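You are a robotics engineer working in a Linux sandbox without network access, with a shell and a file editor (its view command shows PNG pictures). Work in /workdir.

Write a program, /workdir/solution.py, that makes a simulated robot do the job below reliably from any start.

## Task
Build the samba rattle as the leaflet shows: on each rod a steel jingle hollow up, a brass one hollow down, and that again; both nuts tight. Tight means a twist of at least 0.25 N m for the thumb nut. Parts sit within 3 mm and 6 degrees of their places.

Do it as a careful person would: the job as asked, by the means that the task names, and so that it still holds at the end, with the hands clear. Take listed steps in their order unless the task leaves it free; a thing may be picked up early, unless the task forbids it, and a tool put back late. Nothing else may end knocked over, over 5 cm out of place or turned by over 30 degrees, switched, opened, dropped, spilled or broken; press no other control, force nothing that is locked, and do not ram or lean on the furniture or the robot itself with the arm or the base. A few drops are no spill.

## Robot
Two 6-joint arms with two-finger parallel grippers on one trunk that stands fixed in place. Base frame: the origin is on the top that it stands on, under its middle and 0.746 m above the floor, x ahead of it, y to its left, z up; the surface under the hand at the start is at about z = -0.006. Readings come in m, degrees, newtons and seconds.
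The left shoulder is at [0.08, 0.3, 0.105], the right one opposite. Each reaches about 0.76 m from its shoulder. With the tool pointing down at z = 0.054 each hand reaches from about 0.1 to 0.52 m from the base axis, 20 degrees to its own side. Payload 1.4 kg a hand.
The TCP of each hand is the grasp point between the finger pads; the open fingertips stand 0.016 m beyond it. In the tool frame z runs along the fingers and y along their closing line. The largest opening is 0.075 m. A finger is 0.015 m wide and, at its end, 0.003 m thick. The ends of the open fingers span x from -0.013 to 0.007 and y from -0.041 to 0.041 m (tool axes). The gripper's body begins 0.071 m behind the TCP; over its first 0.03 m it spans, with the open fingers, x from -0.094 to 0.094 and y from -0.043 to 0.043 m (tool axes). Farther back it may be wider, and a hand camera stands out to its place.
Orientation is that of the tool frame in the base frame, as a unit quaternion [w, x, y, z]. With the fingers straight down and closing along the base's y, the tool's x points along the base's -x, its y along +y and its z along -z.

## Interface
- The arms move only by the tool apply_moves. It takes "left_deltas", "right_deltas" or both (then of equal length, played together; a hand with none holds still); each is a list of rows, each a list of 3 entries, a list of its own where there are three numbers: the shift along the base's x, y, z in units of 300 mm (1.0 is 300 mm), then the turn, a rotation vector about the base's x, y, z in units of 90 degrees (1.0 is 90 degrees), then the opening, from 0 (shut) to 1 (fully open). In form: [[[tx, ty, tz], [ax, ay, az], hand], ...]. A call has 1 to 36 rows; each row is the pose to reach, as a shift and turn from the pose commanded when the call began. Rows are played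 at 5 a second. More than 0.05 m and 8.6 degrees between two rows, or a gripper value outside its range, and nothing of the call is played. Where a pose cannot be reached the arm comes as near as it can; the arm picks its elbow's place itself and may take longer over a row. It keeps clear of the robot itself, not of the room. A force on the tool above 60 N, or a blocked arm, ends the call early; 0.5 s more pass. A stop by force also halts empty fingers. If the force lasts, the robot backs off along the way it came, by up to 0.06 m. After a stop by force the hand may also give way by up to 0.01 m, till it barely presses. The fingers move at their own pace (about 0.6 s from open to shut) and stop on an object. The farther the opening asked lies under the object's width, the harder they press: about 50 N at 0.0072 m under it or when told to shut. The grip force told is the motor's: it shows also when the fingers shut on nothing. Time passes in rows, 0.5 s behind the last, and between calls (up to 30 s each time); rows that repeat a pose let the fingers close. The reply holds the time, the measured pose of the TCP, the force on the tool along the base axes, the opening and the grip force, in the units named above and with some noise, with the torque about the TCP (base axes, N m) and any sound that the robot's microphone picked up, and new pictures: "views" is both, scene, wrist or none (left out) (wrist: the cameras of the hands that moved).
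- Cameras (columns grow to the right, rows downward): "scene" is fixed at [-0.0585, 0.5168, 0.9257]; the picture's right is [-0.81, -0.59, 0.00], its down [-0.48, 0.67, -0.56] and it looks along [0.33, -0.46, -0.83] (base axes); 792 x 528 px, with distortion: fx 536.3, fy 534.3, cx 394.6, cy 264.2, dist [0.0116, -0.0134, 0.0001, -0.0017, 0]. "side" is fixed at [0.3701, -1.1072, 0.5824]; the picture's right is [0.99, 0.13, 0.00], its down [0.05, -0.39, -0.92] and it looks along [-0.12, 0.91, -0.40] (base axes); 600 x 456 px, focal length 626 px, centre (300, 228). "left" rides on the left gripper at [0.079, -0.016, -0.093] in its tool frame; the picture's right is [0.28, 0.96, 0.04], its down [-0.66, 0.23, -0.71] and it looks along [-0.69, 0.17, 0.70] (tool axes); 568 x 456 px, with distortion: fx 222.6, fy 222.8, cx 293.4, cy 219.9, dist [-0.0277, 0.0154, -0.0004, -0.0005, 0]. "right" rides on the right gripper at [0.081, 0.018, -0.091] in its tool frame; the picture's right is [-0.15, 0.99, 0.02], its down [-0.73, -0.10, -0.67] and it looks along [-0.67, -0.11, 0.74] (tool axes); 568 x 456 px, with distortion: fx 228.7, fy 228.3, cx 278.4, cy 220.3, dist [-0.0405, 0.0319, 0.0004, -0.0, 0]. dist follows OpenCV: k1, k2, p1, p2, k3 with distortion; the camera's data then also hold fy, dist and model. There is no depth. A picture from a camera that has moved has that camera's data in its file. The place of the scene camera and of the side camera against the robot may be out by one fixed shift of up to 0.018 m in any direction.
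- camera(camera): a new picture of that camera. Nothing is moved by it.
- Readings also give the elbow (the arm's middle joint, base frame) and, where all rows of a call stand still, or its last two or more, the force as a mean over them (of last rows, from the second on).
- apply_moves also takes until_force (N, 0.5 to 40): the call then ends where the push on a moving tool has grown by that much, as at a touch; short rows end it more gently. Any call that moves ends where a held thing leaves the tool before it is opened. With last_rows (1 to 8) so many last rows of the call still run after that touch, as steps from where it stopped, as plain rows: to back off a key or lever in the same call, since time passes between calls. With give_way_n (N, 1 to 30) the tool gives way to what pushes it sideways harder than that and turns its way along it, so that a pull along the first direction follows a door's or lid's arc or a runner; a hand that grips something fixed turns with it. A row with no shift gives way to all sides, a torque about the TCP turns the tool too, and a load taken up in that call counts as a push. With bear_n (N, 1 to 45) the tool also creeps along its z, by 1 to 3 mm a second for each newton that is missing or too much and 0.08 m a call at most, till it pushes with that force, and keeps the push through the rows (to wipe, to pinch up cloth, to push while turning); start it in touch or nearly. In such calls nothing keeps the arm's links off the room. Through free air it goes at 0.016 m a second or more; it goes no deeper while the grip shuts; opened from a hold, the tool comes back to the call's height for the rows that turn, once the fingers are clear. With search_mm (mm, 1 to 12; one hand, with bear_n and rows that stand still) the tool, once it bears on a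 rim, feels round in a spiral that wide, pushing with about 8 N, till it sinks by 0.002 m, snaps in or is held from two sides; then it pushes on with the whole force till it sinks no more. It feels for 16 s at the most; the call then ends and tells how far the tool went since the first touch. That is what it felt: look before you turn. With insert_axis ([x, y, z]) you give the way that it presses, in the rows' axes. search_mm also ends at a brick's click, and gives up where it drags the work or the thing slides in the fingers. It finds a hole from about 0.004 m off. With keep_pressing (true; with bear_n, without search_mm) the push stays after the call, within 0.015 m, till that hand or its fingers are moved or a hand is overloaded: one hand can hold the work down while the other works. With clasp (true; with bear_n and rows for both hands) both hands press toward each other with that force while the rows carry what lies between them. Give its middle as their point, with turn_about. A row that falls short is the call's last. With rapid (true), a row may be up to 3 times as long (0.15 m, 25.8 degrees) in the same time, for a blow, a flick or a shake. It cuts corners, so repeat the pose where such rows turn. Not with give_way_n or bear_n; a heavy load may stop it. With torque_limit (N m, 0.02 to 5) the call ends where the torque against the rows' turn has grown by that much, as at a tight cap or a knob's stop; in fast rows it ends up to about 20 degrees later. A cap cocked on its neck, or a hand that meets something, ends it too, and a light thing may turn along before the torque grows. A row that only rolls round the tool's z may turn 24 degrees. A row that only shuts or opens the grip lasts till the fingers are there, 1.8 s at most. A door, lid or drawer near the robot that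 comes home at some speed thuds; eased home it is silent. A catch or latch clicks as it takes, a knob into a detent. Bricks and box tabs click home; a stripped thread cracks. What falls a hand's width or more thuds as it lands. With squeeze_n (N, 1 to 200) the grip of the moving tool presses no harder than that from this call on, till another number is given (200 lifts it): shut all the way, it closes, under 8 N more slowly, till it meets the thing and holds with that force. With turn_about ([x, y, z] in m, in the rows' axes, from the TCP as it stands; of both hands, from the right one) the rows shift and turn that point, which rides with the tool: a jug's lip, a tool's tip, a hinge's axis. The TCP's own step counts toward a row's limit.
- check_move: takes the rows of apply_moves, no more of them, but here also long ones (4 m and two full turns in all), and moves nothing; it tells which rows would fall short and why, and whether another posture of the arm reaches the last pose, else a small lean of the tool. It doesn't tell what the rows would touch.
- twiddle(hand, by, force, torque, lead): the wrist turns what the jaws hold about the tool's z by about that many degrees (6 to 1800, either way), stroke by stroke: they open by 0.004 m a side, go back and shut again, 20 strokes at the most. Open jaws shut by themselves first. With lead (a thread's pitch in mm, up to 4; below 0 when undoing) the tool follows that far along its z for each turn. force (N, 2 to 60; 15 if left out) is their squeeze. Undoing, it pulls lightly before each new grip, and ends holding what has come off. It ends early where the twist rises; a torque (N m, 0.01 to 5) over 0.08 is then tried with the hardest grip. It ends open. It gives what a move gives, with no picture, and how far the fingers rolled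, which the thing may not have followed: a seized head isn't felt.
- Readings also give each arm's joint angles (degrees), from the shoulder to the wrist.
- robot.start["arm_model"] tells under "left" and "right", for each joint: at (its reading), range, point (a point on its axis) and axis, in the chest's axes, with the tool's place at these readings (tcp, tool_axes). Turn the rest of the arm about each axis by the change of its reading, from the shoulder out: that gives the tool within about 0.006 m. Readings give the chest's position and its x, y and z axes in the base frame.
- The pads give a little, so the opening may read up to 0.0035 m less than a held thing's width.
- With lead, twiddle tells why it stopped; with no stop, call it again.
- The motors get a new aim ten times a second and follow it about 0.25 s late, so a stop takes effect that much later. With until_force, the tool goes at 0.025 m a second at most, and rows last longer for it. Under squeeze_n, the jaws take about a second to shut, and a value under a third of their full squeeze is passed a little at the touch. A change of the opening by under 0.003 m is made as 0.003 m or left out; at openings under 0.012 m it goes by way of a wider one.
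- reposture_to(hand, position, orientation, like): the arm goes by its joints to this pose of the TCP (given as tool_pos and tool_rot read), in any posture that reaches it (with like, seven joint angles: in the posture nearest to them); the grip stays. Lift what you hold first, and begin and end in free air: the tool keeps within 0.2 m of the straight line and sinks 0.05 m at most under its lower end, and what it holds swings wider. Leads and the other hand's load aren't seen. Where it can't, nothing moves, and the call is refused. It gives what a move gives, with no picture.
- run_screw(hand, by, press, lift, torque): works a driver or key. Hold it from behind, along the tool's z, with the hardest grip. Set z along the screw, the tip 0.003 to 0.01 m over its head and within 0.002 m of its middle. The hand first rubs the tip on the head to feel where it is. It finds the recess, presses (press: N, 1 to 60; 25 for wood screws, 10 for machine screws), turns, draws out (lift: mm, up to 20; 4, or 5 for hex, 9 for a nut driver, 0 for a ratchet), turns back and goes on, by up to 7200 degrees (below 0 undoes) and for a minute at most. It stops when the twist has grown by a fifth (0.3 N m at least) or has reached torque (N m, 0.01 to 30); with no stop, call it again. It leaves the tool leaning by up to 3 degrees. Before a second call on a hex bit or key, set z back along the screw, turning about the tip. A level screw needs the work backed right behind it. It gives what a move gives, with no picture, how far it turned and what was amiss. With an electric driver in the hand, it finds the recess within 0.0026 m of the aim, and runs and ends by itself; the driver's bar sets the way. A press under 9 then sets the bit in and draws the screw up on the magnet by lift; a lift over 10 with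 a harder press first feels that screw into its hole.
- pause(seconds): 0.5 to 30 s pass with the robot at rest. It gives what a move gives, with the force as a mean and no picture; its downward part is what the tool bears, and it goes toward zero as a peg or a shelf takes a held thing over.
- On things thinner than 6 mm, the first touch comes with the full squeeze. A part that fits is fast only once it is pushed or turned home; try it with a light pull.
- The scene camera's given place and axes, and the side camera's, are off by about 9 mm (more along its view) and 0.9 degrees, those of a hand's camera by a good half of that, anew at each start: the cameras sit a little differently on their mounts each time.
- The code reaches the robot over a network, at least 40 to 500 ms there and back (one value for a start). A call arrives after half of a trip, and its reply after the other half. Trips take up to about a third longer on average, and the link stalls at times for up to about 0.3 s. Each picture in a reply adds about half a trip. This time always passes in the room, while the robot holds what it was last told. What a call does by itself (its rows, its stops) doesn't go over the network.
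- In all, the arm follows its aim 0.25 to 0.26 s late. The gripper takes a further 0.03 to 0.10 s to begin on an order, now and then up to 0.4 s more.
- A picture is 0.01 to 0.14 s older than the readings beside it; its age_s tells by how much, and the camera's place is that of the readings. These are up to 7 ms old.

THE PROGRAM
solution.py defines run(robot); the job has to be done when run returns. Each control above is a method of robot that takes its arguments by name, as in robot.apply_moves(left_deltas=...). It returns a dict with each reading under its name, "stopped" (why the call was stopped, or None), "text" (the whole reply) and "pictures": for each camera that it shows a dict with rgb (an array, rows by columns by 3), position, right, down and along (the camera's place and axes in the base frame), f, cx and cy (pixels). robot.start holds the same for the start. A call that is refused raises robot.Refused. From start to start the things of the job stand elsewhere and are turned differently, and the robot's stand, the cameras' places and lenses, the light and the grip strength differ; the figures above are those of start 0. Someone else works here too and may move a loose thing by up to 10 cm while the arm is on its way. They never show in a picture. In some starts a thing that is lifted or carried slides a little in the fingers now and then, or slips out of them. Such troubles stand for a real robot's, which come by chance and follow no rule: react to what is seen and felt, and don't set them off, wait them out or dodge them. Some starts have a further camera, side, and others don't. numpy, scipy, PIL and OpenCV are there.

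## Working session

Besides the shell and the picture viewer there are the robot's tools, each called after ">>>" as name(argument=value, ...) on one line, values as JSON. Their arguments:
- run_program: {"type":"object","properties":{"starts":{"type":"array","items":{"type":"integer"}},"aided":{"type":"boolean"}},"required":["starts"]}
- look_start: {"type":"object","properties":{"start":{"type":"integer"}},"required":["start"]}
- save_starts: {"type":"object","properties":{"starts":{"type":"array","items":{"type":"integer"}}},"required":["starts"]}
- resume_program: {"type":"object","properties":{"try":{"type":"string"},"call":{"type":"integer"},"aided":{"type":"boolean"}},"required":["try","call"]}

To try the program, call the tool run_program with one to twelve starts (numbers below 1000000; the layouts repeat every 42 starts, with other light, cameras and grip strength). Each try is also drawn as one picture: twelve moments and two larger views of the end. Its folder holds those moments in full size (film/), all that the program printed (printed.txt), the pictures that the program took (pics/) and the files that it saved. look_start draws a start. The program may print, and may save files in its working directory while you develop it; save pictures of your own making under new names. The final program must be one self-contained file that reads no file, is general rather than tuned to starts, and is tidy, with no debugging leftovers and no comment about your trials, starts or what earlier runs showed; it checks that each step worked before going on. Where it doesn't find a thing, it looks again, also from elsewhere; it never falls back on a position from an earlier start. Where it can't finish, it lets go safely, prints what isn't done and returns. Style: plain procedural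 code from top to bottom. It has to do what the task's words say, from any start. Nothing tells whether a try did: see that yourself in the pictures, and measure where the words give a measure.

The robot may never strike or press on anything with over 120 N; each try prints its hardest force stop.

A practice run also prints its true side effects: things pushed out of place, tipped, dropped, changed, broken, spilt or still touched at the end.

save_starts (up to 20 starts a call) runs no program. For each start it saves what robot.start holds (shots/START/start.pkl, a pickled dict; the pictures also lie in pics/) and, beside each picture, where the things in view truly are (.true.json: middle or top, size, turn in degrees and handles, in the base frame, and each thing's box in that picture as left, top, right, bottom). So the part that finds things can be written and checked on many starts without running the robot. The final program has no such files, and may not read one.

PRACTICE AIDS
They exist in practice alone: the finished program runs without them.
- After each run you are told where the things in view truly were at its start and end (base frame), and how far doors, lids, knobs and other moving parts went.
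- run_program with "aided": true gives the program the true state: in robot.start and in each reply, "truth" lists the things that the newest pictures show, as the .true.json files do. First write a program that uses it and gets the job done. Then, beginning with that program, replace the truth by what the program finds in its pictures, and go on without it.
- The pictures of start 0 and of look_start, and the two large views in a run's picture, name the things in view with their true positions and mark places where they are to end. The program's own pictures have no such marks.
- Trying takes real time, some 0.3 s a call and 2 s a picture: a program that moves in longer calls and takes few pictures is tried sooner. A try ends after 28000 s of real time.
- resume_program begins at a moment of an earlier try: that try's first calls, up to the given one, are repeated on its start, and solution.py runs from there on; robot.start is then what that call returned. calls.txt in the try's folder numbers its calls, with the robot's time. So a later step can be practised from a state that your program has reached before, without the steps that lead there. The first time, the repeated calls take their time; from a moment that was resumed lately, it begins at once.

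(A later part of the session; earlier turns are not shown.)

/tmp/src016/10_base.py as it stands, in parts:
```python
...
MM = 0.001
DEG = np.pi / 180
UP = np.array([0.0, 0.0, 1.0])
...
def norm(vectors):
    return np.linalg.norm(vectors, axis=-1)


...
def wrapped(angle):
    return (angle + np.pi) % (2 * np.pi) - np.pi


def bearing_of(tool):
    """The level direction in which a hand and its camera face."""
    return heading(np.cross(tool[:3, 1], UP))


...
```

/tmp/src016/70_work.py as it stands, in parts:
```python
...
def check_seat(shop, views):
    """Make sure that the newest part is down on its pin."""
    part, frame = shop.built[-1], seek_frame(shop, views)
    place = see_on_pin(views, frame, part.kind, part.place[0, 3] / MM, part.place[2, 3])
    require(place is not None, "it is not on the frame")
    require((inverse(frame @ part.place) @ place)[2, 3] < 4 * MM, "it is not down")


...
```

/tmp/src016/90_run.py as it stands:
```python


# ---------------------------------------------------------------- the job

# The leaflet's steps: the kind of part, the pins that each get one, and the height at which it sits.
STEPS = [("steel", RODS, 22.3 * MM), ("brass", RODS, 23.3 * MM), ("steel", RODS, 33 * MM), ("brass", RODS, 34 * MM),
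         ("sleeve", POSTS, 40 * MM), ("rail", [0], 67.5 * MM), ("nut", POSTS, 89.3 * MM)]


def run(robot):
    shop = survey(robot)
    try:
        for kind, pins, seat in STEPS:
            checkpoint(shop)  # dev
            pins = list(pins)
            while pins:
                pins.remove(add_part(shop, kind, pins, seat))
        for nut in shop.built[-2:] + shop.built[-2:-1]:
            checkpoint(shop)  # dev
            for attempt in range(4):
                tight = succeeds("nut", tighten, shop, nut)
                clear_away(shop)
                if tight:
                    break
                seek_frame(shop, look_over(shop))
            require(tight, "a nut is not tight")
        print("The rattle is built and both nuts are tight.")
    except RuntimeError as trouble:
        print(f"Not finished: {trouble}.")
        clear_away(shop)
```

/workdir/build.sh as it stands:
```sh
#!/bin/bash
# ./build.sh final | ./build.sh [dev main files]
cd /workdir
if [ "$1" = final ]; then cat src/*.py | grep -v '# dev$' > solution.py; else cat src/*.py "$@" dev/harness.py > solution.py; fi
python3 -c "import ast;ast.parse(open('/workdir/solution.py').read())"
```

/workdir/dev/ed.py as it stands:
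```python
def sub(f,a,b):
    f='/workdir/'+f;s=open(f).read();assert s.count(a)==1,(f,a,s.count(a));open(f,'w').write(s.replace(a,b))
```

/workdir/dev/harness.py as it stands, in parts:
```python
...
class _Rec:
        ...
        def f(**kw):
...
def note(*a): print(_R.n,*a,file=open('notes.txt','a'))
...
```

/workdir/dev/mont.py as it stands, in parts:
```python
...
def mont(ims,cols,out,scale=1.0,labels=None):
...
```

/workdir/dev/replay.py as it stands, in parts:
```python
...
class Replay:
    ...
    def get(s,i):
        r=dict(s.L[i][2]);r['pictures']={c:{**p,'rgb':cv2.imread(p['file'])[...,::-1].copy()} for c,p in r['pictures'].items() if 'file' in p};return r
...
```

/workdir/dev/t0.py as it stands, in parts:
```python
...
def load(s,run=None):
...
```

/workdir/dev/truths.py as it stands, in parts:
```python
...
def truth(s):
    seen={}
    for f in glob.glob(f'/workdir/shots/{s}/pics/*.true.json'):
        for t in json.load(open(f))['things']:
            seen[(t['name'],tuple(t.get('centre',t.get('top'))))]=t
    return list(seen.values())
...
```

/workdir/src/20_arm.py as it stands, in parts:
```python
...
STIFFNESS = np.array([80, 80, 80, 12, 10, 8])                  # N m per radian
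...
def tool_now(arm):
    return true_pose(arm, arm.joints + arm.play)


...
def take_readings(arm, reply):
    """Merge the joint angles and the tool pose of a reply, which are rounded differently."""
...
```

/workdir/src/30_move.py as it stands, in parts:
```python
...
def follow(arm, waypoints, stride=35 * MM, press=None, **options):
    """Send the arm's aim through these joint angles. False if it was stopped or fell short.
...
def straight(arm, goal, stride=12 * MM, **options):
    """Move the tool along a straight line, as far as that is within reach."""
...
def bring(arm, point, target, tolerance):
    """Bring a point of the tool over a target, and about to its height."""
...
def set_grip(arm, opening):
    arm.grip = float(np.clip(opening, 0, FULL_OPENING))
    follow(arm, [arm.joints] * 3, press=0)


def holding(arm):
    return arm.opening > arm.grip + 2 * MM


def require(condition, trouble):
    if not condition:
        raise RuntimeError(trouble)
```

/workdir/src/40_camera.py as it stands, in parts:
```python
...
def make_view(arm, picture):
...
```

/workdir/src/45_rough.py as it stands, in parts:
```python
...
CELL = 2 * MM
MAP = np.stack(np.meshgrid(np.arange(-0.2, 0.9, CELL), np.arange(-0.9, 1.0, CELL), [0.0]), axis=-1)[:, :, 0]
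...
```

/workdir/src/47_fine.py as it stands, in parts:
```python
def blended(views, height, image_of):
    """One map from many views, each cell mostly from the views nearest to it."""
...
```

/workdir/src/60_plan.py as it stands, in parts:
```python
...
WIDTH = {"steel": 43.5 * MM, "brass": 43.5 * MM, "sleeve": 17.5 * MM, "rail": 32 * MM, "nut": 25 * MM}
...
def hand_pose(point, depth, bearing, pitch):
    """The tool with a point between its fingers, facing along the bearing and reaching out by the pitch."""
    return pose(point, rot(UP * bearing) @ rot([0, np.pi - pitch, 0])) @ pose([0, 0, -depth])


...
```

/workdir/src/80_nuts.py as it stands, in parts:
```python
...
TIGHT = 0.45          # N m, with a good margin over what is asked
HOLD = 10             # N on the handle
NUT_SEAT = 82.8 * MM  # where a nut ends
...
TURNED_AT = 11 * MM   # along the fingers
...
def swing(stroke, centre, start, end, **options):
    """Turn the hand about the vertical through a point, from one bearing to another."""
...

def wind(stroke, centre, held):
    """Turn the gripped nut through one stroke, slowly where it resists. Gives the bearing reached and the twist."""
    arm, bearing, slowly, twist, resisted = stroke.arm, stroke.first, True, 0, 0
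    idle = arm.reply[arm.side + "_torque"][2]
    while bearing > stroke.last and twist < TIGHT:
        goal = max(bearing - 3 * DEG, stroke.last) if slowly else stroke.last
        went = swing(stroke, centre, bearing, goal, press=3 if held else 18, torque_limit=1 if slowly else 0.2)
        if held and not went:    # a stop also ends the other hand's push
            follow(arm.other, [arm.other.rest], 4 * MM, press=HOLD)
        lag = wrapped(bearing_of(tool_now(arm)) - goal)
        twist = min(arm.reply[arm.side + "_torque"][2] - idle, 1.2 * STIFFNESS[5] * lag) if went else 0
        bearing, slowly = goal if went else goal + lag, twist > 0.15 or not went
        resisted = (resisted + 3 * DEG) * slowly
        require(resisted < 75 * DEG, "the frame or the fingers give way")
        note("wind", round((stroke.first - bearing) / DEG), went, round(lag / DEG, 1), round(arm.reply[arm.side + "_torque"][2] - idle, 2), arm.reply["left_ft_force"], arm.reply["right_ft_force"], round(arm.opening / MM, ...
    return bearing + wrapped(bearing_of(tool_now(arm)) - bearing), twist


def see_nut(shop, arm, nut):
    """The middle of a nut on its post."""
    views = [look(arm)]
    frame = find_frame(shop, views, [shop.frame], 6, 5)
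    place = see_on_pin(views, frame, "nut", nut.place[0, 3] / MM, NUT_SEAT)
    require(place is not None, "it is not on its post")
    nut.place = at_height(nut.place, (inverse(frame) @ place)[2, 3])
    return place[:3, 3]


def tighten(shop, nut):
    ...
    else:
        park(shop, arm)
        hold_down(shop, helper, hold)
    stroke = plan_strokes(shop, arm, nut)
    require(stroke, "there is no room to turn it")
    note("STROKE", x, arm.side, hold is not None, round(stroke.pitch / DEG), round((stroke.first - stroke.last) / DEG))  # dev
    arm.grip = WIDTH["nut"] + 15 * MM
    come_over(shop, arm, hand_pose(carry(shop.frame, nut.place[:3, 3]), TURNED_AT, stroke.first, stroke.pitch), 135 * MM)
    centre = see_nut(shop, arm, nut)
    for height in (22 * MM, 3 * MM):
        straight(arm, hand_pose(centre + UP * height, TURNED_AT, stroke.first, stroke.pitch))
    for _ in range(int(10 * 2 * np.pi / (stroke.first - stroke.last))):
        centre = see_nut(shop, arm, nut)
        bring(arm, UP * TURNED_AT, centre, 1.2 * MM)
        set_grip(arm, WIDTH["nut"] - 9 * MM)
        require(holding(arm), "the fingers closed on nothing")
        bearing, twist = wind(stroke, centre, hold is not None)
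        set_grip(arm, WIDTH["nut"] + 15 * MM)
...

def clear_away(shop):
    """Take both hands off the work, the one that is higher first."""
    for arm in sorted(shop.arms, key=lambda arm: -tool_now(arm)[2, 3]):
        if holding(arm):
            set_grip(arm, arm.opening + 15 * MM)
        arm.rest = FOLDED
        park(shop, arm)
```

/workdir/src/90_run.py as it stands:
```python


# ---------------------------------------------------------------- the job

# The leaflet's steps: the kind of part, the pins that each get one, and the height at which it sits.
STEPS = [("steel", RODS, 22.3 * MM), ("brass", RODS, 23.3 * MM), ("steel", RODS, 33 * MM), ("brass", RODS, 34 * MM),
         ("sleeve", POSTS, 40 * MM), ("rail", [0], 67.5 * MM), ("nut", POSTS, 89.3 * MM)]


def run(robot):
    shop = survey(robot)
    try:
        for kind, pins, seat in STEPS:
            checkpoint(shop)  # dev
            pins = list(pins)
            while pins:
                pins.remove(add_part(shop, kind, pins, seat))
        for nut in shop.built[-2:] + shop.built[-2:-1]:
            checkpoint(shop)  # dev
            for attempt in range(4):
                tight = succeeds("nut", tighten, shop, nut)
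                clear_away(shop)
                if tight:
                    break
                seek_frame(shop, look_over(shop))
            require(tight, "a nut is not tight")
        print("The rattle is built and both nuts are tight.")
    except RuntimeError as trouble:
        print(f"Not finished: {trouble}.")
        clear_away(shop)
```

```bash
cd /workdir && cat dev/truths.py dev/replay.py dev/sk.py dev/m_drop.py dev/ed.py; python3 - <<'E'
exec(open('dev/truths.py').read())
import numpy as np
t=truth(29)
print(type(t)); 
for x in (t if isinstance(t,list) else t.values()): print(str(x)[:200])
E
```

```text
import json,glob,pickle,sys,numpy as np
def truth(s):
    seen={}
    for f in glob.glob(f'/workdir/shots/{s}/pics/*.true.json'):
        for t in json.load(open(f))['things']:
            seen[(t['name'],tuple(t.get('centre',t.get('top'))))]=t
    return list(seen.values())
if __name__=='__main__':
  for s in list(range(20,46))+[84,85]:
    T=truth(s)
    o=f'{s}: '
    for n in ('steel jingle','brass jingle'):
        c=np.array([t['centre'] for t in T if t['name']==n]); o+=f"{n[:2]}{len(c)} {c.mean(0)[0]:.2f},{c.mean(0)[1]:.2f} | "
    for t in T:
        if 'jingle' not in t['name']: o+=f"{t['name'].split()[-1]} {t['centre'][0]:.2f},{t['centre'][1]:.2f} "+(f"y{t['yaw']:.0f}" if 'slee' not in t['name'] else f"t{t['tilt']}")+' | '
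    print(o)
import pickle,glob,cv2,numpy as np,sys,os
sys.path.insert(0,'/workdir/dev')
from mont import mont
np.set_printoptions(precision=2,suppress=True,linewidth=200)
def source(extra=()):
    return ''.join(open(f).read() for f in sorted(glob.glob('/workdir/src/*.py'))+list(extra))
class End(BaseException): pass
class Replay:
    class Refused(Exception): pass
    def __init__(s,run):
        s.dir=f'/workdir/runs/{run}';s.L=pickle.load(open(s.dir+'/log.pkl','rb'));s.i=0
        for c in('left','right','scene','side'):
            fs=sorted(glob.glob(f'{s.dir}/pics/*_{c}.png'),key=lambda f:int(os.path.basename(f).split('_')[0]))
            ps=[r['pictures'][c] for _,_,r in s.L if c in r['pictures']]
            for p,f in zip(ps[::-1],fs[::-1]):p['file']=f
        s.start=s.get(0)
    def get(s,i):
        r=dict(s.L[i][2]);r['pictures']={c:{**p,'rgb':cv2.imread(p['file'])[...,::-1].copy()} for c,p in r['pictures'].items() if 'file' in p};return r
    def __getattr__(s,name):
        if name.startswith('__'): raise AttributeError(name)
        def f(**kw):
            if name=='check_move' and (s.i+1>=len(s.L) or s.L[s.i+1][0]!=name): return dict(text='',stopped=None,pictures={})
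            s.i+=1
            while s.i<len(s.L) and name!='check_move' and s.L[s.i][0]=='check_move': s.i+=1
            if s.i>=len(s.L) or s.L[s.i][0]!=name: raise End(s.i)
            if 'refused' in s.L[s.i][2]: raise s.Refused(s.L[s.i][2]['refused'])
            return s.get(s.i)
        return f
# sk.py run cols scale [x0,y0,x1,y1] calls... (a-b for ranges; suffix r = raw)
exec(open('/workdir/dev/t0.py').read())
def getview(R,i,shop):
    side,cam,tool,op,q,things=R.L[i][2]['sketch'];arm=shop.arms[side=='right'];arm.opening=op;arm.joints=q;arm.play=0
    v=make_view(arm,R.get(i)['pictures'][side]);v.camera,v.tool=cam,tool;return v,things
def getshop(R): return pickle.load(open(sorted(glob.glob(R.dir+'/shop*.pkl'),key=lambda f:(len(f),f))[0],'rb'))
def draw(v,things,sc,crop=None,gamma=0.75):
    im=cv2.resize((255*(bgr(v)/255)**gamma).astype(np.uint8),None,fx=sc,fy=sc,interpolation=cv2.INTER_CUBIC if sc>1 else cv2.INTER_AREA)
    m=v.mask;v.mask=hand_mask(v,True)
    for k,p in things:
        for c,_,uv,_ in silhouettes(v,SHAPES[k] if isinstance(k,str) else assembly(k),p): dots(im,uv,(0,0,255) if isinstance(k,str) and k!='frame' else (255,0,255),sc)
    v.mask=m
    if crop is not None: c=[int(x*sc) for x in crop];im=im[c[1]:c[3],c[0]:c[2]]
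    return im
if __name__=='__main__':
    R=Replay(sys.argv[1]);cols=int(sys.argv[2]);sc=float(sys.argv[3]);A=sys.argv[4:];crop=None;shop=getshop(R)
    if ',' in A[0]: crop=list(map(int,A.pop(0).split(',')))
    I=[]
    for a in A: a=list(map(int,a.split('-')));I+=[i for i in range(a[0],min(a[-1]+1,len(R.L))) if R.L[i][2]['pictures']]
    ims=[draw(*getview(R,i,shop),sc,crop) if 'sketch' in R.L[i][2] else cv2.resize(list(R.get(i)['pictures'].values())[0]['rgb'][...,::-1],None,fx=sc,fy=sc) for i in I]
    mont(ims,cols,'/tmp/a.png',1,I)


def free_spot(shop,arm,taken):
    cols=obstacles(shop,arm);best=(0,None)
    for r in (0.24,0.28,0.32,0.36):
        for a in np.arange(-30,85,6)*DEG:
            p=arm.points[0]*[1,1,0]+r*np.array([np.cos(a),-arm.mirror*np.sin(a),0])
            q=carry(inverse(shop.frame),p)
            d=min([(norm(cols[:,:2]-p[:2])-cols[:,3]).min(),inside_table(shop,p)[0]-0.12,np.hypot(max(abs(q[0])-0.12,0),max(abs(q[1])-0.12,0))]+[norm(p-t)-0.02 for t in taken])
            if d>best[0]: best=(d,p)
    note('spot',best);return best[1]
def flat_test(shop,kind,taken):
    job=next_job(shop,kind,[0]);arm=job.arm
    take(shop,job);p=free_spot(shop,arm,taken);taken.append(p)
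    b=heading(p-arm.points[0]);tool=hand_pose(p,16*MM,b,0)
    come_over(shop,arm,tool,50*MM);straight(arm,raised(tool,2*MM),4*MM);let_go(arm,kind)
    part=SimpleNamespace(kind=kind,place=pose(p+UP*(5 if kind=='steel' else 0.5)*MM))
    for press,pitch in ((2,0),(6,0),(14,0),(5,15),(5,-10)):
        arm.grip=60*MM
        straight(arm,raised(hand_pose(part.place[:3,3]*[1,1,0],16*MM,b,pitch*DEG),40*MM))
        if see_part(arm,part,20)<0.3: break
        tool=hand_pose(part.place[:3,3]*[1,1,0],16*MM,b,pitch*DEG)@pose([-(1.5 if pitch==0 else 7 if pitch>0 else -4)*MM,0,0])
        straight(arm,raised(tool,4*MM),6*MM);see_part(arm,part,3)
        bring(arm,np.zeros(3),tool[:3,3]+UP*4*MM,1*MM)
        straight(arm,raised(tool,-1*MM),3*MM,press=press)
        note('touch',step_between(tool,tool_now(arm))*SHOW,arm.reply[arm.side+'_ft_force'])
        arm.grip=35*MM;follow(arm,[arm.joints]*3,press=press);look(arm)
        o=arm.opening;straight(arm,raised(tool_now(arm),25*MM));look(arm)
        note('FLAT',kind,press,pitch,o,arm.opening,arm.reply[arm.side+'_grip_force'])
        if holding(arm): straight(arm,raised(tool,2*MM),4*MM)
        set_grip(arm,60*MM)
    rise(arm)
def run(robot):
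    shop=survey(robot);checkpoint(shop)
    for part in shop.loose:
        if part.kind in('nut','sleeve') and (lean(part.place)>1 or part is shop.loose[-1]):
            arm=min(shop.arms,key=lambda a:norm(a.points[0]-part.place[:3,3]));park(shop,arm.other)
            for t in(-70,0,70):
                try: come_over(shop,arm,hand_pose(part.place[:3,3],0,heading(part.place[:3,3]-arm.points[0])+t*DEG,0),110*MM);sketch(look(arm))
                except RuntimeError as e: note('TROUBLE',e)
    taken=[]
    for kind in('brass','steel'): succeeds(kind,flat_test,shop,kind,taken)
    for n,kind in enumerate(['steel','brass']*5+['sleeve','nut']):
        job=next_job(shop,kind,[0])
        if job and succeeds(kind,take,shop,job): note('DROP',kind,job.part.place[:3,3]/MM)
        if job: let_go(job.arm,kind);sketch(look(job.arm))
    checkpoint(shop)
    look_over(shop);checkpoint(shop);robot.camera(camera='scene')
def sub(f,a,b):
    f='/workdir/'+f;s=open(f).read();assert s.count(a)==1,(f,a,s.count(a));open(f,'w').write(s.replace(a,b))
20: st6 0.32,0.37 | br6 0.28,-0.28 | frame 0.33,0.07 y-81 | rail 0.24,-0.02 y-82 | sleeve 0.43,0.26 t0 | sleeve 0.23,0.17 t0 | 
21: st6 0.20,0.49 | br6 0.36,-0.09 | frame 0.29,0.21 y-78 | rail 0.23,0.20 y-66 | sleeve 0.06,0.59 t0 | sleeve 0.08,0.06 t0 | 
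22: st6 0.25,0.26 | br6 0.34,-0.33 | frame 0.30,-0.04 y-93 | rail 0.21,-0.02 y80 | sleeve 0.37,0.16 t0 | sleeve 0.37,0.10 t90 | 
23: st6 0.30,0.49 | br6 0.26,-0.15 | frame 0.37,0.14 y-103 | rail 0.28,0.09 y80 | sleeve 0.43,-0.04 t0 | sleeve 0.23,0.27 t0 | 
24: st6 0.34,0.42 | br6 0.28,-0.24 | frame 0.32,0.09 y-92 | rail 0.25,0.05 y93 | sleeve 0.62,0.26 t0 | sleeve 0.02,-0.08 t0 | 
25: st6 0.17,0.57 | br6 0.34,-0.08 | frame 0.32,0.24 y-83 | rail 0.21,0.17 y96 | sleeve 0.23,0.42 t0 | sleeve 0.15,0.10 t0 | 
26: st6 0.12,0.66 | br6 0.28,-0.02 | frame 0.26,0.32 y-74 | rail 0.16,0.33 y100 | sleeve 0.34,0.28 t0 | sleeve 0.29,0.40 t0 | 
27: st6 0.32,0.50 | br6 0.36,-0.16 | frame 0.32,0.18 y-95 | rail 0.19,0.26 y72 | sleeve 0.28,0.33 t0 | sleeve 0.39,0.33 t0 | 
28: st6 0.31,0.42 | br6 0.27,-0.25 | frame 0.27,0.09 y-94 | rail 0.19,0.06 y81 | sleeve 0.33,0.25 t0 | sleeve 0.40,-0.10 t0 | 
29: st6 0.28,0.56 | br6 0.35,-0.11 | frame 0.20,0.40 y170 | rail 0.28,0.17 y83 | sleeve 0.53,0.50 t0 | sleeve 0.29,0.01 t0 | 
30: st6 0.54,0.46 | br6 0.20,-0.13 | frame 0.35,0.15 y-126 | rail 0.28,0.18 y55 | sleeve 0.54,0.24 t0 | sleeve 0.47,0.19 t0 | 
31: st6 0.36,0.43 | br6 0.41,-0.26 | frame 0.35,0.09 y-98 | rail 0.25,0.16 y82 | sleeve 0.45,0.17 t0 | sleeve 0.24,-0.11 t0 | 
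32: st6 0.33,0.42 | br6 0.33,-0.22 | frame 0.30,0.09 y-89 | rail 0.18,0.14 y92 | sleeve 0.24,0.24 t0 | sleeve 0.32,-0.41 t0 | 
33: st6 0.33,0.39 | br6 0.30,-0.29 | frame 0.33,0.04 y-91 | rail 0.25,0.09 y86 | sleeve 0.14,0.08 t0 | sleeve 0.38,-0.05 t0 | 
34: st6 0.21,0.51 | br6 0.24,-0.10 | frame 0.30,0.19 y-84 | rail 0.19,0.15 y-97 | sleeve 0.35,0.22 t0 | sleeve 0.45,0.13 t0 | 
35: st6 0.33,0.33 | br6 0.30,-0.28 | frame 0.34,0.03 y-101 | rail 0.25,0.04 y87 | sleeve 0.38,-0.14 t0 | sleeve 0.14,-0.08 t0 | 
36: st6 0.36,0.28 | br6 0.25,-0.35 | frame 0.34,-0.02 y-94 | rail 0.26,0.00 y104 | sleeve 0.41,0.41 t0 | sleeve 0.41,0.13 t0 | 
37: st6 0.40,0.41 | br6 0.30,-0.23 | frame 0.34,0.06 y-99 | rail 0.22,0.07 y77 | sleeve 0.36,-0.12 t0 | sleeve 0.42,-0.12 t0 | 
38: st6 0.35,0.38 | br6 0.35,-0.26 | frame 0.38,0.05 y-97 | rail 0.28,0.10 y93 | sleeve 0.61,0.34 t0 | sleeve 0.52,0.09 t0 | 
39: st6 0.42,0.35 | br6 0.40,-0.30 | frame 0.34,0.03 y-88 | rail 0.24,-0.05 y86 | sleeve 0.49,0.18 t0 | sleeve 0.09,-0.12 t0 | 
40: st6 0.30,0.45 | br6 0.29,-0.25 | frame 0.33,0.10 y-88 | rail 0.26,0.11 y94 | sleeve 0.39,0.03 t0 | sleeve 0.18,0.15 t0 | 
41: st6 0.49,0.52 | br6 0.22,-0.11 | frame 0.22,0.29 y82 | rail 0.33,0.17 y-107 | sleeve 0.46,0.36 t0 | sleeve 0.39,-0.04 t0 | 
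42: st6 0.28,0.41 | br6 0.30,-0.27 | frame 0.33,0.11 y-91 | rail 0.18,0.14 y-89 | sleeve 0.36,-0.10 t0 | sleeve 0.18,-0.05 t0 | 
43: st6 0.36,0.38 | br6 0.32,-0.25 | frame 0.34,0.05 y-80 | rail 0.23,0.06 y98 | sleeve 0.23,-0.12 t0 | sleeve 0.43,-0.38 t0 | 
44: st6 0.31,0.40 | br6 0.27,-0.25 | frame 0.33,0.09 y-83 | rail 0.28,0.08 y89 | sleeve 0.45,0.22 t0 | sleeve 0.45,-0.12 t0 | 
45: st6 0.29,0.30 | br6 0.41,-0.37 | frame 0.31,-0.05 y-86 | rail 0.18,-0.04 y99 | sleeve 0.08,0.13 t0 | sleeve 0.57,-0.27 t0 | 
84: st6 0.28,0.41 | br6 0.30,-0.27 | frame 0.33,0.11 y-91 | rail 0.18,0.14 y-89 | sleeve 0.36,-0.10 t0 | sleeve 0.18,-0.05 t0 | 
85: st6 0.36,0.38 | br6 0.32,-0.25 | frame 0.34,0.05 y-80 | rail 0.23,0.06 y98 | sleeve 0.23,-0.12 t0 | sleeve 0.43,-0.38 t0 | 
<class 'list'>
{'name': 'rattle frame', 'centre': [0.201, 0.404, 0.036], 'size': [0.37, 0.037, 0.089], 'yaw': 170.0, 'tilt': 0, 'foot_top_z': [-0.009, 0.08]}
{'name': 'steel jingle', 'centre': [0.194, 0.58, 0.014], 'size': [0.044, 0.042, 0.005], 'yaw': 108.0, 'tilt': 0, 'foot_top_z': [0.011, 0.016], 'box': [119, 83, 189, 147]}
{'name': 'steel jingle', 'centre': [0.269, 0.6, 0.014], 'size': [0.044, 0.042, 0.005], 'yaw': -79.0, 'tilt': 0, 'foot_top_z': [0.011, 0.016], 'box': [156, 181, 199, 218]}
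{'name': 'steel jingle', 'centre': [0.344, 0.618, 0.014], 'size': [0.044, 0.042, 0.005], 'yaw': 100.0, 'tilt': 0, 'foot_top_z': [0.011, 0.016], 'box': [164, 240, 205, 264]}
{'name': 'steel jingle', 'centre': [0.214, 0.502, 0.014], 'size': [0.044, 0.042, 0.005], 'yaw': 95.0, 'tilt': 0, 'foot_top_z': [0.011, 0.016], 'box': [-28, 61, 67, 136]}
{'name': 'steel jingle', 'centre': [0.29, 0.522, 0.014], 'size': [0.044, 0.042, 0.005], 'yaw': 93.0, 'tilt': 0, 'foot_top_z': [0.011, 0.016], 'box': [47, 174, 107, 214]}
{'name': 'steel jingle', 'centre': [0.365, 0.541, 0.014], 'size': [0.044, 0.042, 0.005], 'yaw': 108.0, 'tilt': 0, 'foot_top_z': [0.011, 0.016]}
{'name': 'brass jingle', 'centre': [0.29, -0.053, 0.012], 'size': [0.044, 0.042, 0.005], 'yaw': -115.0, 'tilt': 1, 'foot_top_z': [0.009, 0.015]}
{'name': 'brass jingle', 'centre': [0.364, -0.077, 0.012], 'size': [0.044, 0.042, 0.005], 'yaw': 50.0, 'tilt': 1, 'foot_top_z': [0.009, 0.015]}
{'name': 'brass jingle', 'centre': [0.437, -0.101, 0.012], 'size': [0.044, 0.042, 0.005], 'yaw': 61.0, 'tilt': 0, 'foot_top_z': [0.009, 0.015]}
{'name': 'brass jingle', 'centre': [0.265, -0.127, 0.012], 'size': [0.044, 0.042, 0.005], 'yaw': 64.0, 'tilt': 1, 'foot_top_z': [0.009, 0.015]}
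{'name': 'brass jingle', 'centre': [0.338, -0.152, 0.012], 'size': [0.044, 0.042, 0.005], 'yaw': 51.0, 'tilt': 0, 'foot_top_z': [0.009, 0.015]}
{'name': 'brass jingle', 'centre': [0.413, -0.177, 0.012], 'size': [0.044, 0.042, 0.005], 'yaw': 86.0, 'tilt': 0, 'foot_top_z': [0.01, 0.015]}
{'name': 'top rail', 'centre': [0.28, 0.171, 0.01], 'size': [0.25, 0.032, 0.01], 'yaw': 83.0, 'tilt': 0, 'foot_top_z': [0.005, 0.015]}
{'name': 'spacer sleeve', 'centre': [0.526, 0.499, 0.014], 'size': [0.018, 0.018, 0.045], 'yaw': 48.0, 'tilt': 0, 'foot_top_z': [-0.009, 0.036]}
{'name': 'spacer sleeve', 'centre': [0.294, 0.009, 0.014], 'size': [0.018, 0.018, 0.045], 'yaw': 47.0, 'tilt': 0, 'foot_top_z': [-0.009, 0.036]}
```

```bash
cd /workdir && python3 - <<'E'
import sys;sys.path.insert(0,'dev')
from truths import truth
import numpy as np
B=np.array([[.06,.3],[.06,-.3]])
for s in range(42):
    T=truth(s);f=[t for t in T if 'frame' in t['name']][0];c=np.array(f['centre'][:2]);a=np.radians(f['yaw']);d=np.array([np.cos(a),np.sin(a)]);d*=np.sign(d[1])
    r=lambda x,b:np.linalg.norm(c+d*x-B[b])
    v=[r(.106,0),r(-.106,1),r(.158,0),r(-.158,1),r(-.106,0),r(0,0),r(.056,1)]
    tl=max(t['tilt'] for t in T if 'jingle' in t['name'] or 'rail' in t['name'])
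    if min(v[0],v[1])<.23 or max(v[:2])>.47 or tl>3: print(s,'postL %.2f postR %.2f handleL %.2f handleR %.2f | postR-from-L %.2f mid-from-L %.2f rodL-from-R %.2f'%tuple(v),tl)
E
```

```text
14 postL 0.37 postR 0.49 handleL 0.40 handleR 0.44 | postR-from-L 0.32 mid-from-L 0.33 rodL-from-R 0.65 1
18 postL 0.30 postR 0.50 handleL 0.32 handleR 0.45 | postR-from-L 0.33 mid-from-L 0.30 rodL-from-R 0.65 1
19 postL 0.30 postR 0.51 handleL 0.31 handleR 0.46 | postR-from-L 0.34 mid-from-L 0.30 rodL-from-R 0.65 1
21 postL 0.21 postR 0.48 handleL 0.21 handleR 0.45 | postR-from-L 0.32 mid-from-L 0.25 rodL-from-R 0.61 1
25 postL 0.25 postR 0.51 handleL 0.26 handleR 0.48 | postR-from-L 0.32 mid-from-L 0.27 rodL-from-R 0.65 1
26 postL 0.21 postR 0.56 handleL 0.23 handleR 0.52 | postR-from-L 0.24 mid-from-L 0.20 rodL-from-R 0.70 1
29 postL 0.13 postR 0.73 handleL 0.13 handleR 0.74 | postR-from-L 0.26 mid-from-L 0.18 rodL-from-R 0.72 1
34 postL 0.23 postR 0.46 handleL 0.23 handleR 0.42 | postR-from-L 0.33 mid-from-L 0.26 rodL-from-R 0.59 1
41 postL 0.20 postR 0.51 handleL 0.24 handleR 0.46 | postR-from-L 0.18 mid-from-L 0.16 rodL-from-R 0.67 1
```

View /workdir/shots/29/pics/000_scene.png

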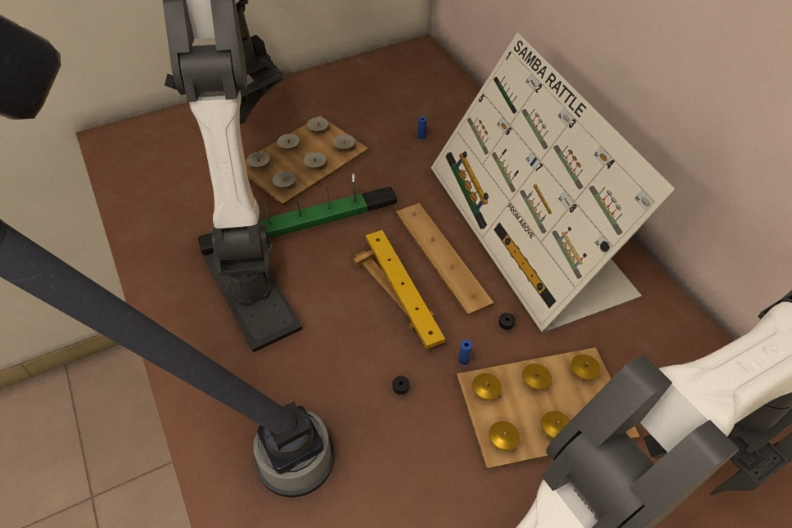

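```bash
cd /workdir && cat > dev/lo.py <<'E'
# helpers: views of a recorded survey / look_over
exec(open('/workdir/dev/t0.py').read())
def shops(R): return sorted((int(os.path.basename(f)[4:-4]),f) for f in glob.glob(R.dir+'/shop*.pkl'))
def views_between(R,shop,a,b):
    V=[]
    for i in range(a,b+1):
        r=R.L[i][2]
        if 'left_tool_pos' in r:
            for arm in shop.arms: take_readings(arm,r)
        for arm in shop.arms:
            if arm.side in r['pictures']: V.append(make_view(arm,R.get(i)['pictures'][arm.side]));V[-1].call=i
    return V
def first(run):
    R=Replay(run);n,f=shops(R)[0];shop=pickle.load(open(f,'rb'));return R,shop,views_between(R,shop,0,n)
def last(run):
    R=Replay(run);(a,_),(n,f)=shops(R)[-2:];shop=pickle.load(open(f,'rb'));return R,shop,views_between(R,shop,a+1,n)
def topdown(V,h=0): return np.nan_to_num(np.dstack([blended(V,h,lambda v:v.image[...,c]) for c in(2,1,0)]))
def cell(p): return tuple(((np.asarray(p)[:2]-MAP[0,0,:2])/CELL).round().astype(int).tolist())
E
cat > /tmp/t.py <<'E'
exec(open('/workdir/dev/lo.py').read())
ims=[]
for s in (29,13,22,72):
    R,shop,V=last(f'018_start{s}')
    im=(255*(topdown(V,8*MM).clip(0,255)/255)**0.7).astype(np.uint8)
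    y=cell(shop.frame[:3,3])[1]-(90 if s==29 else 0)
    ims.append(cv2.resize(np.rot90(im[y-235:y+235,85:420])[:,::-1],None,fx=1.7,fy=1.7))
mont(ims,2,'/tmp/a.png',1,(29,13,22,72))
E
python3 /tmp/t.py; ls runs/018_start29; cat runs/018_start29/printed.txt | head -20
```

```text
calls.txt
film
film.png
log.pkl
notes.txt
pics
printed.txt
shop428.pkl
shop484.pkl
shop55.pkl
solution.py
sleeve: it is not where it was
cpu 47
```

View /tmp/a.png

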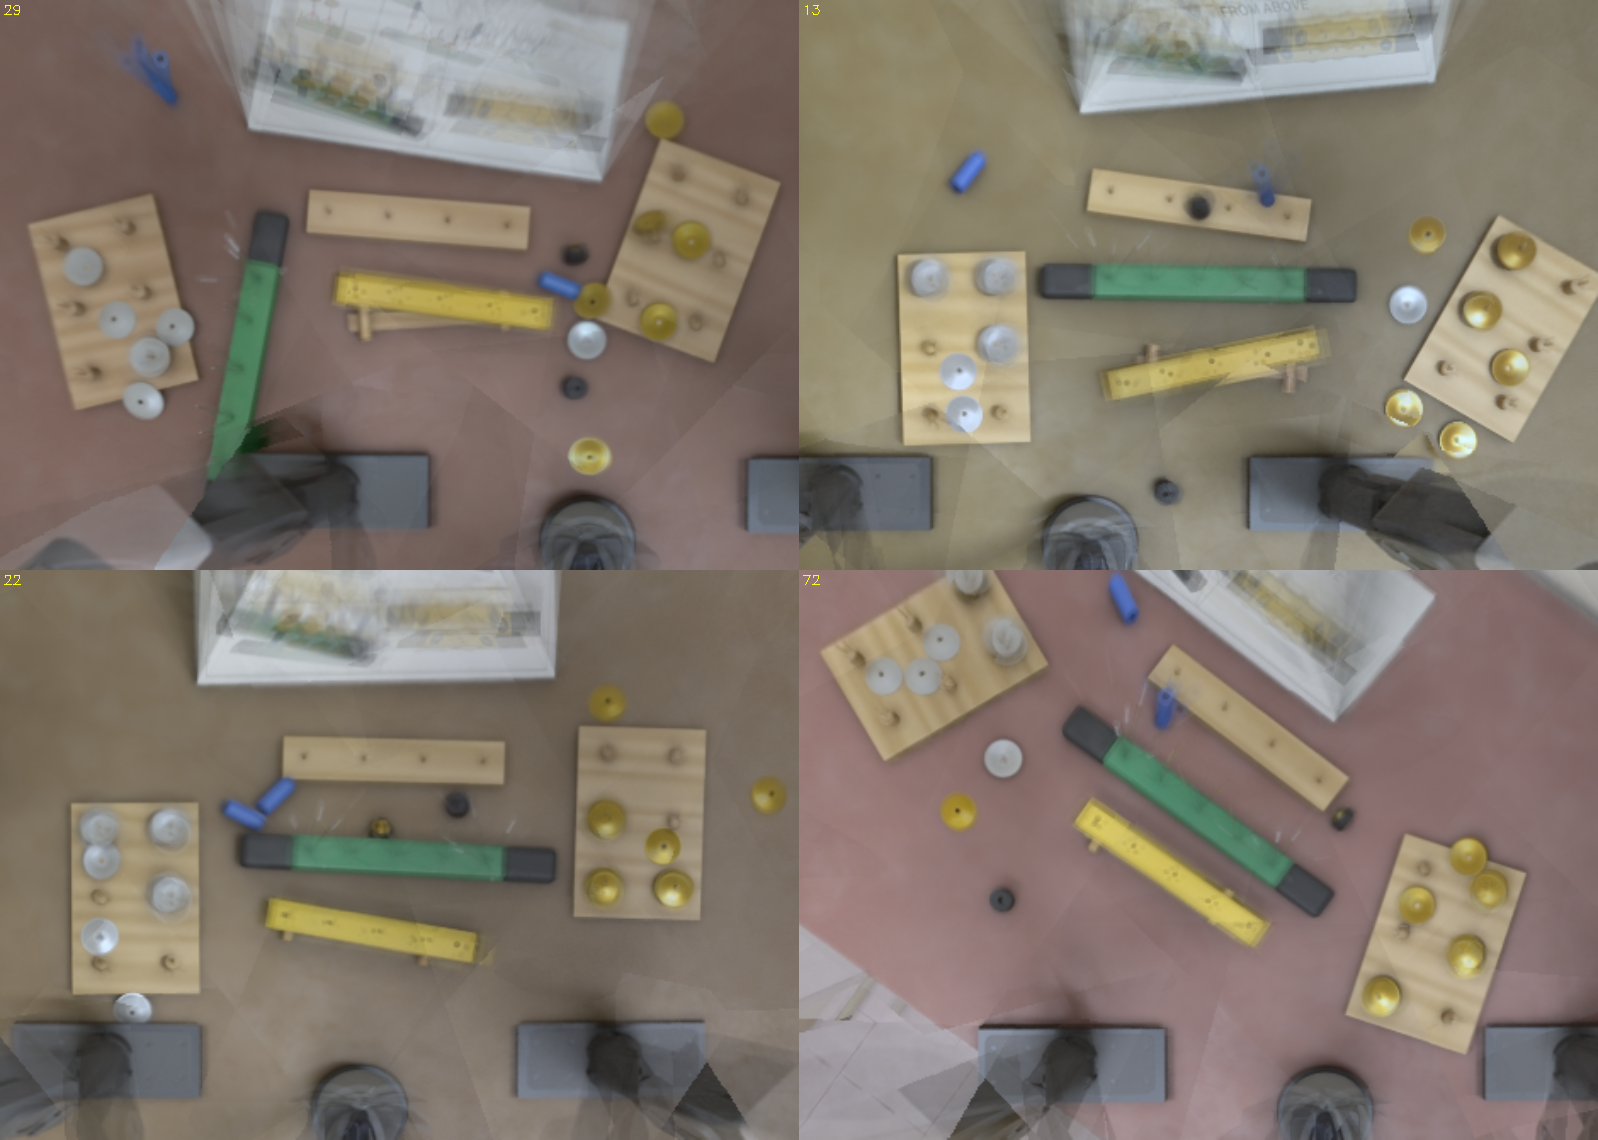

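```bash
cd /workdir && cat dev/fr.py; for s in 0 4 6 7 8 14 25; do python3 - <<E
import re,numpy as np
L=open('runs/016_start$s/notes.txt').read().split('\n')
cur=None;out=[]
for l in L:
    if 'STROKE' in l: cur=[l,np.zeros(3),[]];out.append(cur)
    elif 'checkpoint' in l: cur=None
    elif cur and ' frame [' in l:
        v=np.array(l.split('[')[1].split(']')[0].split(),float);cur[1]+=v[[0,1,5]];cur[2].append(round(v[5],1))
for o in out[:2]: print($s,o[0],o[1].round(1),' '.join(map(str,o[2])))
E
done; grep -l "held\|hold" dev/m_nut*.py; grep -c "STROKE.*False" runs/*/notes.txt runs/*/printed.txt | grep -v ':0'
```

```text
import pickle,sys,numpy as np
L=pickle.load(open(f'/workdir/runs/{sys.argv[1]}/log.pkl','rb'));last=np.zeros(3)
for i,(n,k,r) in enumerate(L):
    for kind,p in r.get('sketch',[()])[-1]:
        if not isinstance(kind,str) or kind=='frame':
            x=np.r_[p[:2,3]*1e3,np.degrees(np.arctan2(p[1,0],p[0,0]))]
            if np.abs((x-last)*[1,1,2]).max()>6: print(i,x.round(1),end='; ');last=x
0 744 STROKE 106.0 left True 0 180 [-3.5  0.7  1.1] 0.1 -0.0 0.3 0.0 0.1 0.2 0.1 0.1 0.2 0.2 -0.1 0.2 0.0 -0.2
0 883 STROKE -106.0 right True 6 180 [-6.1  2.9 -1.1] 0.2 -0.0 -0.3 -0.1 -0.2 0.0 -0.4 0.0 0.0 0.3 -0.0 -0.1 -0.4 -0.2
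4 653 STROKE 106.0 left True 0 180 [-5.4  3.1  2.2] -0.2 0.0 0.2 0.1 0.1 0.2 0.4 0.3 0.4 0.2 0.1 0.1 0.1 0.1
4 787 STROKE -106.0 right True 0 180 [-20.1   9.1  -8.4] -0.4 -0.1 -0.0 -0.6 -0.4 -0.3 -1.1 -0.3 -0.1 -0.6 -0.7 -1.2 -1.3 -1.2
6 831 STROKE -106.0 right True 0 180 [-8.4  4.  -3.2] -0.0 -0.0 -0.2 -0.1 -0.5 -0.1 0.0 -0.1 -0.4 -0.7 -0.1 -0.3 -0.3 -0.4
6 973 STROKE 106.0 left True 0 180 [ 6.  -2.3 -3. ] -0.1 -0.4 -0.6 -0.5 -0.0 -0.1 -0.4 -0.2 0.0 -0.3 -0.3 -0.3 0.2 -0.5 0.5
7 646 STROKE -106.0 right True 18 150 [-0.8 -2.5  0.9] 0.6 0.0 0.0 -0.1 0.0 -0.0 -0.1 0.0 0.0 0.2 -0.1 0.0 -0.0 0.0 0.1 0.3
7 814 STROKE 106.0 left True 0 180 [ 0.2 14.5  2.2] -0.1 -0.3 -0.0 -0.2 0.3 0.7 0.1 0.1 1.0 0.3 0.5 0.1 0.1 -0.1
8 760 STROKE -106.0 right True 6 180 [-4.2  1.6 -1.1] -0.1 0.0 0.1 -0.1 0.0 -0.2 0.1 -0.1 -0.1 -0.2 0.2 -0.2 -0.2 -0.5
8 916 STROKE 106.0 left True 0 180 [ 1.5 -0.2 -0.4] -0.1 -0.1 0.1 0.1 0.2 -0.2 -0.2 0.2 -0.2 0.1 -0.1 -0.2 0.1 -0.0
14 760 STROKE 106.0 left True 0 180 [-8.5  9.3  4.8] -0.2 0.2 -0.1 0.5 0.4 0.4 0.4 0.2 1.0 0.5 0.8 0.1 0.5 0.4
14 898 STROKE -106.0 right True 24 120 [ 4.2 -3.5  4.2] -0.0 -0.1 0.5 -0.1 0.1 0.6 0.2 -0.0 0.3 0.5 -0.1 0.6 0.4 -0.1 -0.3 1.3 0.2 0.3 -0.3 0.3
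25 620 STROKE -106.0 right True 30 120 [16.4  2.8  7.4] 0.1 0.2 0.4 0.3 0.6 0.6 0.2 -0.5 0.9 1.0 0.3 0.4 0.3 0.1 0.2 0.9 0.6 0.8 0.0 0.6 -0.9 0.1
25 910 STROKE -106.0 right True 24 90 [ 0.  -1.7 -0.2] -0.2 -0.0
dev/m_nut2.py
```

```bash
cd /workdir && python3 - <<'E'
exec(open('dev/ed.py').read())
s=open('src/80_nuts.py').read()
a=s.index('def wind(');b=s.index('def see_nut(')
s=s[:a]+'''def wind(stroke, centre, held):
    """Turn the gripped nut through one stroke, slowly where it resists. Gives the bearing reached and the most twist."""
    arm, bearing, most = stroke.arm, stroke.first, 0
    idle, slow_until, give_up = arm.reply[arm.side + "_torque"][2], bearing - 2 * DEG, stroke.last
    while bearing > give_up and most < TIGHT and holding(arm):
        slowly = bearing > slow_until
        goal = max(bearing - 3 * DEG, stroke.last) if slowly else stroke.last
        went = swing(stroke, centre, bearing, goal, press=3 if held else 18, torque_limit=1 if slowly else 0.2)
        if held and not went:    # a stop also ends the other hand's push
            follow(arm.other, [arm.other.rest], 4 * MM, press=HOLD)
        lag = wrapped(bearing_of(tool_now(arm)) - goal)
        twist = min(arm.reply[arm.side + "_torque"][2] - idle, 1.2 * STIFFNESS[5] * lag) * went * holding(arm)
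        bearing, most = goal if went else goal + lag, max(most, twist)
        if twist > 0.15 or not went:
            slow_until = bearing - 36 * DEG
        if twist > FIRM:
            give_up = max(give_up, bearing - 40 * DEG)
        note("wind", round((stroke.first - bearing) / DEG), went, round(lag / DEG, 1), round(arm.reply[arm.side + "_torque"][2] - idle, 2), arm.reply["left_ft_force"], arm.reply["right_ft_force"], round(arm.opening / MM, 1))  # dev
    return bearing + wrapped(bearing_of(tool_now(arm)) - bearing), most


'''+s[b:]
a=s.index('    centre = see_nut(shop, arm, nut)\n    for height');b=s.index('def clear_away')
s=s[:a]+'''    home, twists = see_nut(shop, arm, nut), [0]
    for height in (22 * MM, 3 * MM):
        straight(arm, hand_pose(home + UP * height, TURNED_AT, stroke.first, stroke.pitch))
    while twists[-1] < TIGHT and min(twists[-3:]) < FIRM:
        require(len(twists) * (stroke.first - stroke.last) < 10 * 2 * np.pi, "it turns without getting tight")
        if len(twists) > 1:
            swing(stroke, centre + UP * 2 * MM, bearing, stroke.first)
        centre = see_nut(shop, arm, nut)
        bring(arm, UP * TURNED_AT, centre, 1.2 * MM)
        set_grip(arm, WIDTH["nut"] - 9 * MM)
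        require(holding(arm) and arm.opening < WIDTH["nut"] + 2 * MM, "the fingers did not close on it")
        homeward = np.clip((home - centre) * [0.4, 0.4, 0], -2 * MM, 2 * MM)
        bearing, twist = wind(stroke, centre + homeward, hold is not None)
        twists.append(twist)
        set_grip(arm, WIDTH["nut"] + 15 * MM)
    require(nut.place[2, 3] < NUT_SEAT + 3 * MM, "it jams before it is down")


'''+s[b:]
s=s.replace('HOLD = 10 ','FIRM = 0.35           # N m, enough where the fingers slip at it stroke after stroke\nHOLD = 10 ')
open('src/80_nuts.py','w').write(s)
sub('src/90_run.py','shop.built[-2:] + shop.built[-2:-1]','shop.built[-2:]')
sub('src/70_work.py','[2, 3] < 4 * MM, "it is not down")','[2, 3] < (8 if part.kind == "sleeve" else 4) * MM, "it is not down")')
E
cat dev/m_nut4.py; grep -n "wind" runs/016_start4/notes.txt | tail -42 | cut -c1-90 | head -32
```

```text
def arc(arm,centre,start,a0,a1,sink=0):
    path=[];seed=arm.joints
    for a in np.linspace(a0,a1,int(abs(a1-a0)/(6*DEG))+2):
        q=joints_for(arm,raised(turn_about(centre,UP*a)@start,-sink*(a-a0)/(a1-a0)),seed,margin=1*DEG)
        if q is None: note('arc ends',a/DEG);break
        path.append(q);seed=q
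    d=np.gradient(path,axis=0)
    return [q+lead(x*3) for q,x in zip(path,d)]
def rep(tag,arm,frame,x):
    T=tool_now(arm);note(tag,(carry(T,[0,0,HELD_AT['nut']])-carry(frame,[x*MM,0,0]))/MM,round(heading(T[:3,1])/DEG),arm.reply[arm.side+'_ft_force'],arm.reply[arm.side+'_torque'],arm.opening/MM,arm.reply[arm.side+'_grip_force'])

K=np.array([80,80,80,15,15,15.])
def pushing(arm,q,force): return jacobian(arm,q,[0,0,HELD_AT['nut']])[2]*-force/K
def see(shop,arm,x,z):
    v=look(arm);frame=see_frame(shop,v,4)
    g=searched([v],'nut',[frame@pose([x*MM,0,z],rot(UP*a*DEG)) for a in(0,10,20)],corners([0],[0],np.arange(-2,2.1,.5)))
    p,s=fitted([v],'nut',g,leeway(1,2,.1,15));sketch(v,('frame',frame),('nut',p));note('nut',(inverse(frame)@p)[:3,3]/MM,round(s,2),'heading',round(heading(frame[:3,0])/DEG,2))
    return frame,p

def run(robot):
    shop=restore(robot);x=shop.x
    arm,grasp,frame=shop.dbg
    v=look(arm);c=carry(tool_now(arm),[0,0,HELD_AT['nut']])
    g=searched([v],'frame',[pose(c*[1,1,0],rot(UP*a*DEG))@pose([-x*MM,0,0]) for a in range(20,30)],level_shifts(4))
    shop.frame=g;frame=see_frame(shop,v,4)
    for F in(10,20,30,38):
        T=tool_now(arm);c=carry(T,[0,0,HELD_AT['nut']])
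        for k in range(0,7):
            arm.drag*=0;q=joints_for(arm,turn_about(c,-UP*k*1.5*DEG)@T,arm.joints);follow(arm,[q+pushing(arm,q,F)]*2,4*MM);rep(F,arm,frame,x)
            w=arm.reply;lag=(arm.aim-arm.joints)/DEG
            v=look(arm);f=see_frame(shop,v,3)
            note('    lag6',round(lag[5],2),'hand',round(heading(v.tool[:3,1])/DEG,2),'fr',round(heading(f[:3,0])/DEG,2),'rel',round((heading(v.tool[:3,1])-heading(f[:3,0]))/DEG,2))
    checkpoint(shop)
622:725 wind 3 True 0.9 0.04 [-0.3, -0.3, 4.0] [0.5, 1.6, 11.5] 24.9
623:727 wind 180 True 0.5 0.1 [1.9, -3.2, 5.0] [-0.2, 0.5, 9.2] 24.9
627:734 wind 3 True 1.1 0.06 [-1.1, -0.9, 3.5] [0.4, 1.0, 11.8] 24.9
628:736 wind 180 True 0.7 0.05 [1.0, -1.5, 2.8] [0.2, -0.5, 8.8] 24.9
632:743 wind 3 True 0.9 0.06 [-1.8, 0.6, 4.0] [0.5, 0.7, 9.3] 24.9
633:745 wind 180 True 0.7 0.07 [2.3, -1.1, 4.6] [-0.1, 1.3, 9.5] 24.9
636:751 wind 3 True 0.7 0.06 [-2.6, 1.0, 2.4] [-0.4, 0.7, 8.8] 24.9
637:753 wind 180 True 0.4 0.05 [1.7, -2.6, 5.3] [0.6, 1.3, 8.0] 24.9
641:760 wind 3 True 0.9 0.06 [0.0, 0.5, 1.7] [0.5, 1.4, 10.9] 24.9
642:762 wind 180 True 1.1 0.1 [0.9, -2.4, 3.8] [0.2, 0.8, 7.9] 24.9
646:769 wind 3 True 1.5 0.12 [-1.0, -1.0, 4.2] [-0.4, 0.8, 9.1] 24.7
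648:772 wind 95 False 85.1 0.21 [0.5, 0.2, -0.1] [-1.6, 0.4, 8.6] 23.2
649:773 wind 98 True 2.7 0.51 [3.0, -3.2, 4.3] [-1.2, 0.3, 7.4] 23.2
660:797 wind 3 True 0.2 0.07 [-0.7, 0.2, 8.8] [-0.4, -2.0, 1.7] 24.3
661:799 wind 180 True 0.3 0.03 [-0.8, 0.4, 8.2] [3.3, 1.2, 5.3] 24.3
665:807 wind 3 True -0.1 0.08 [1.3, 0.9, 8.7] [-4.3, -6.5, 0.6] 24.1
666:809 wind 180 True 0.9 0.07 [-0.2, 1.1, 10.9] [0.4, 1.0, 4.0] 24.1
671:818 wind 3 True 0.5 0.06 [-0.3, 0.6, 10.7] [-1.6, -1.6, 1.2] 24.1
672:820 wind 180 True 0.9 0.07 [-0.7, 1.7, 9.2] [0.1, -1.1, 3.4] 24.1
678:830 wind 3 True 0.0 0.08 [0.3, 1.5, 9.5] [-2.9, -3.8, -1.4] 23.9
679:832 wind 180 True 0.6 0.05 [0.7, 0.9, 9.4] [0.8, 1.7, 3.9] 23.9
683:840 wind 3 True -0.0 0.04 [-0.3, 0.7, 9.7] [-2.7, -3.2, 0.8] 23.9
684:842 wind 180 True 1.0 0.04 [-0.8, 0.1, 10.9] [0.6, -0.4, 2.5] 23.8
691:853 wind 3 True 0.1 0.02 [-0.3, 0.3, 10.8] [-1.9, -3.5, 0.9] 23.8
692:855 wind 180 True 0.9 0.08 [0.0, 1.2, 8.6] [1.7, 1.4, 5.6] 23.8
698:865 wind 3 True 0.3 0.06 [-0.3, 0.6, 10.1] [-1.0, -0.9, 0.5] 23.8
699:867 wind 180 True 0.9 0.06 [0.5, 0.8, 8.9] [1.7, 1.6, 3.6] 23.6
702:875 wind 3 True 0.3 0.04 [0.2, 0.4, 11.4] [-2.3, -3.0, 0.1] 23.6
703:877 wind 180 True 0.9 0.03 [0.0, 0.8, 9.3] [0.0, 0.5, 3.2] 23.6
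706:884 wind 3 True -0.1 0.02 [0.9, 1.2, 8.6] [-2.4, -3.7, 0.3] 23.4
707:886 wind 180 True 0.7 0.04 [-0.4, 1.1, 9.3] [1.8, 2.5, 3.9] 23.4
710:893 wind 3 True 0.3 0.07 [-0.5, 0.6, 10.1] [-2.8, -3.9, 0.3] 23.2
```

```bash
cd /workdir && cat > dev/m_one.py <<'E'


STEPS=STEPS[4:]
def plan_hold(*a): return None
E
./build.sh dev/m_one.py
```

```text
(no output)
```

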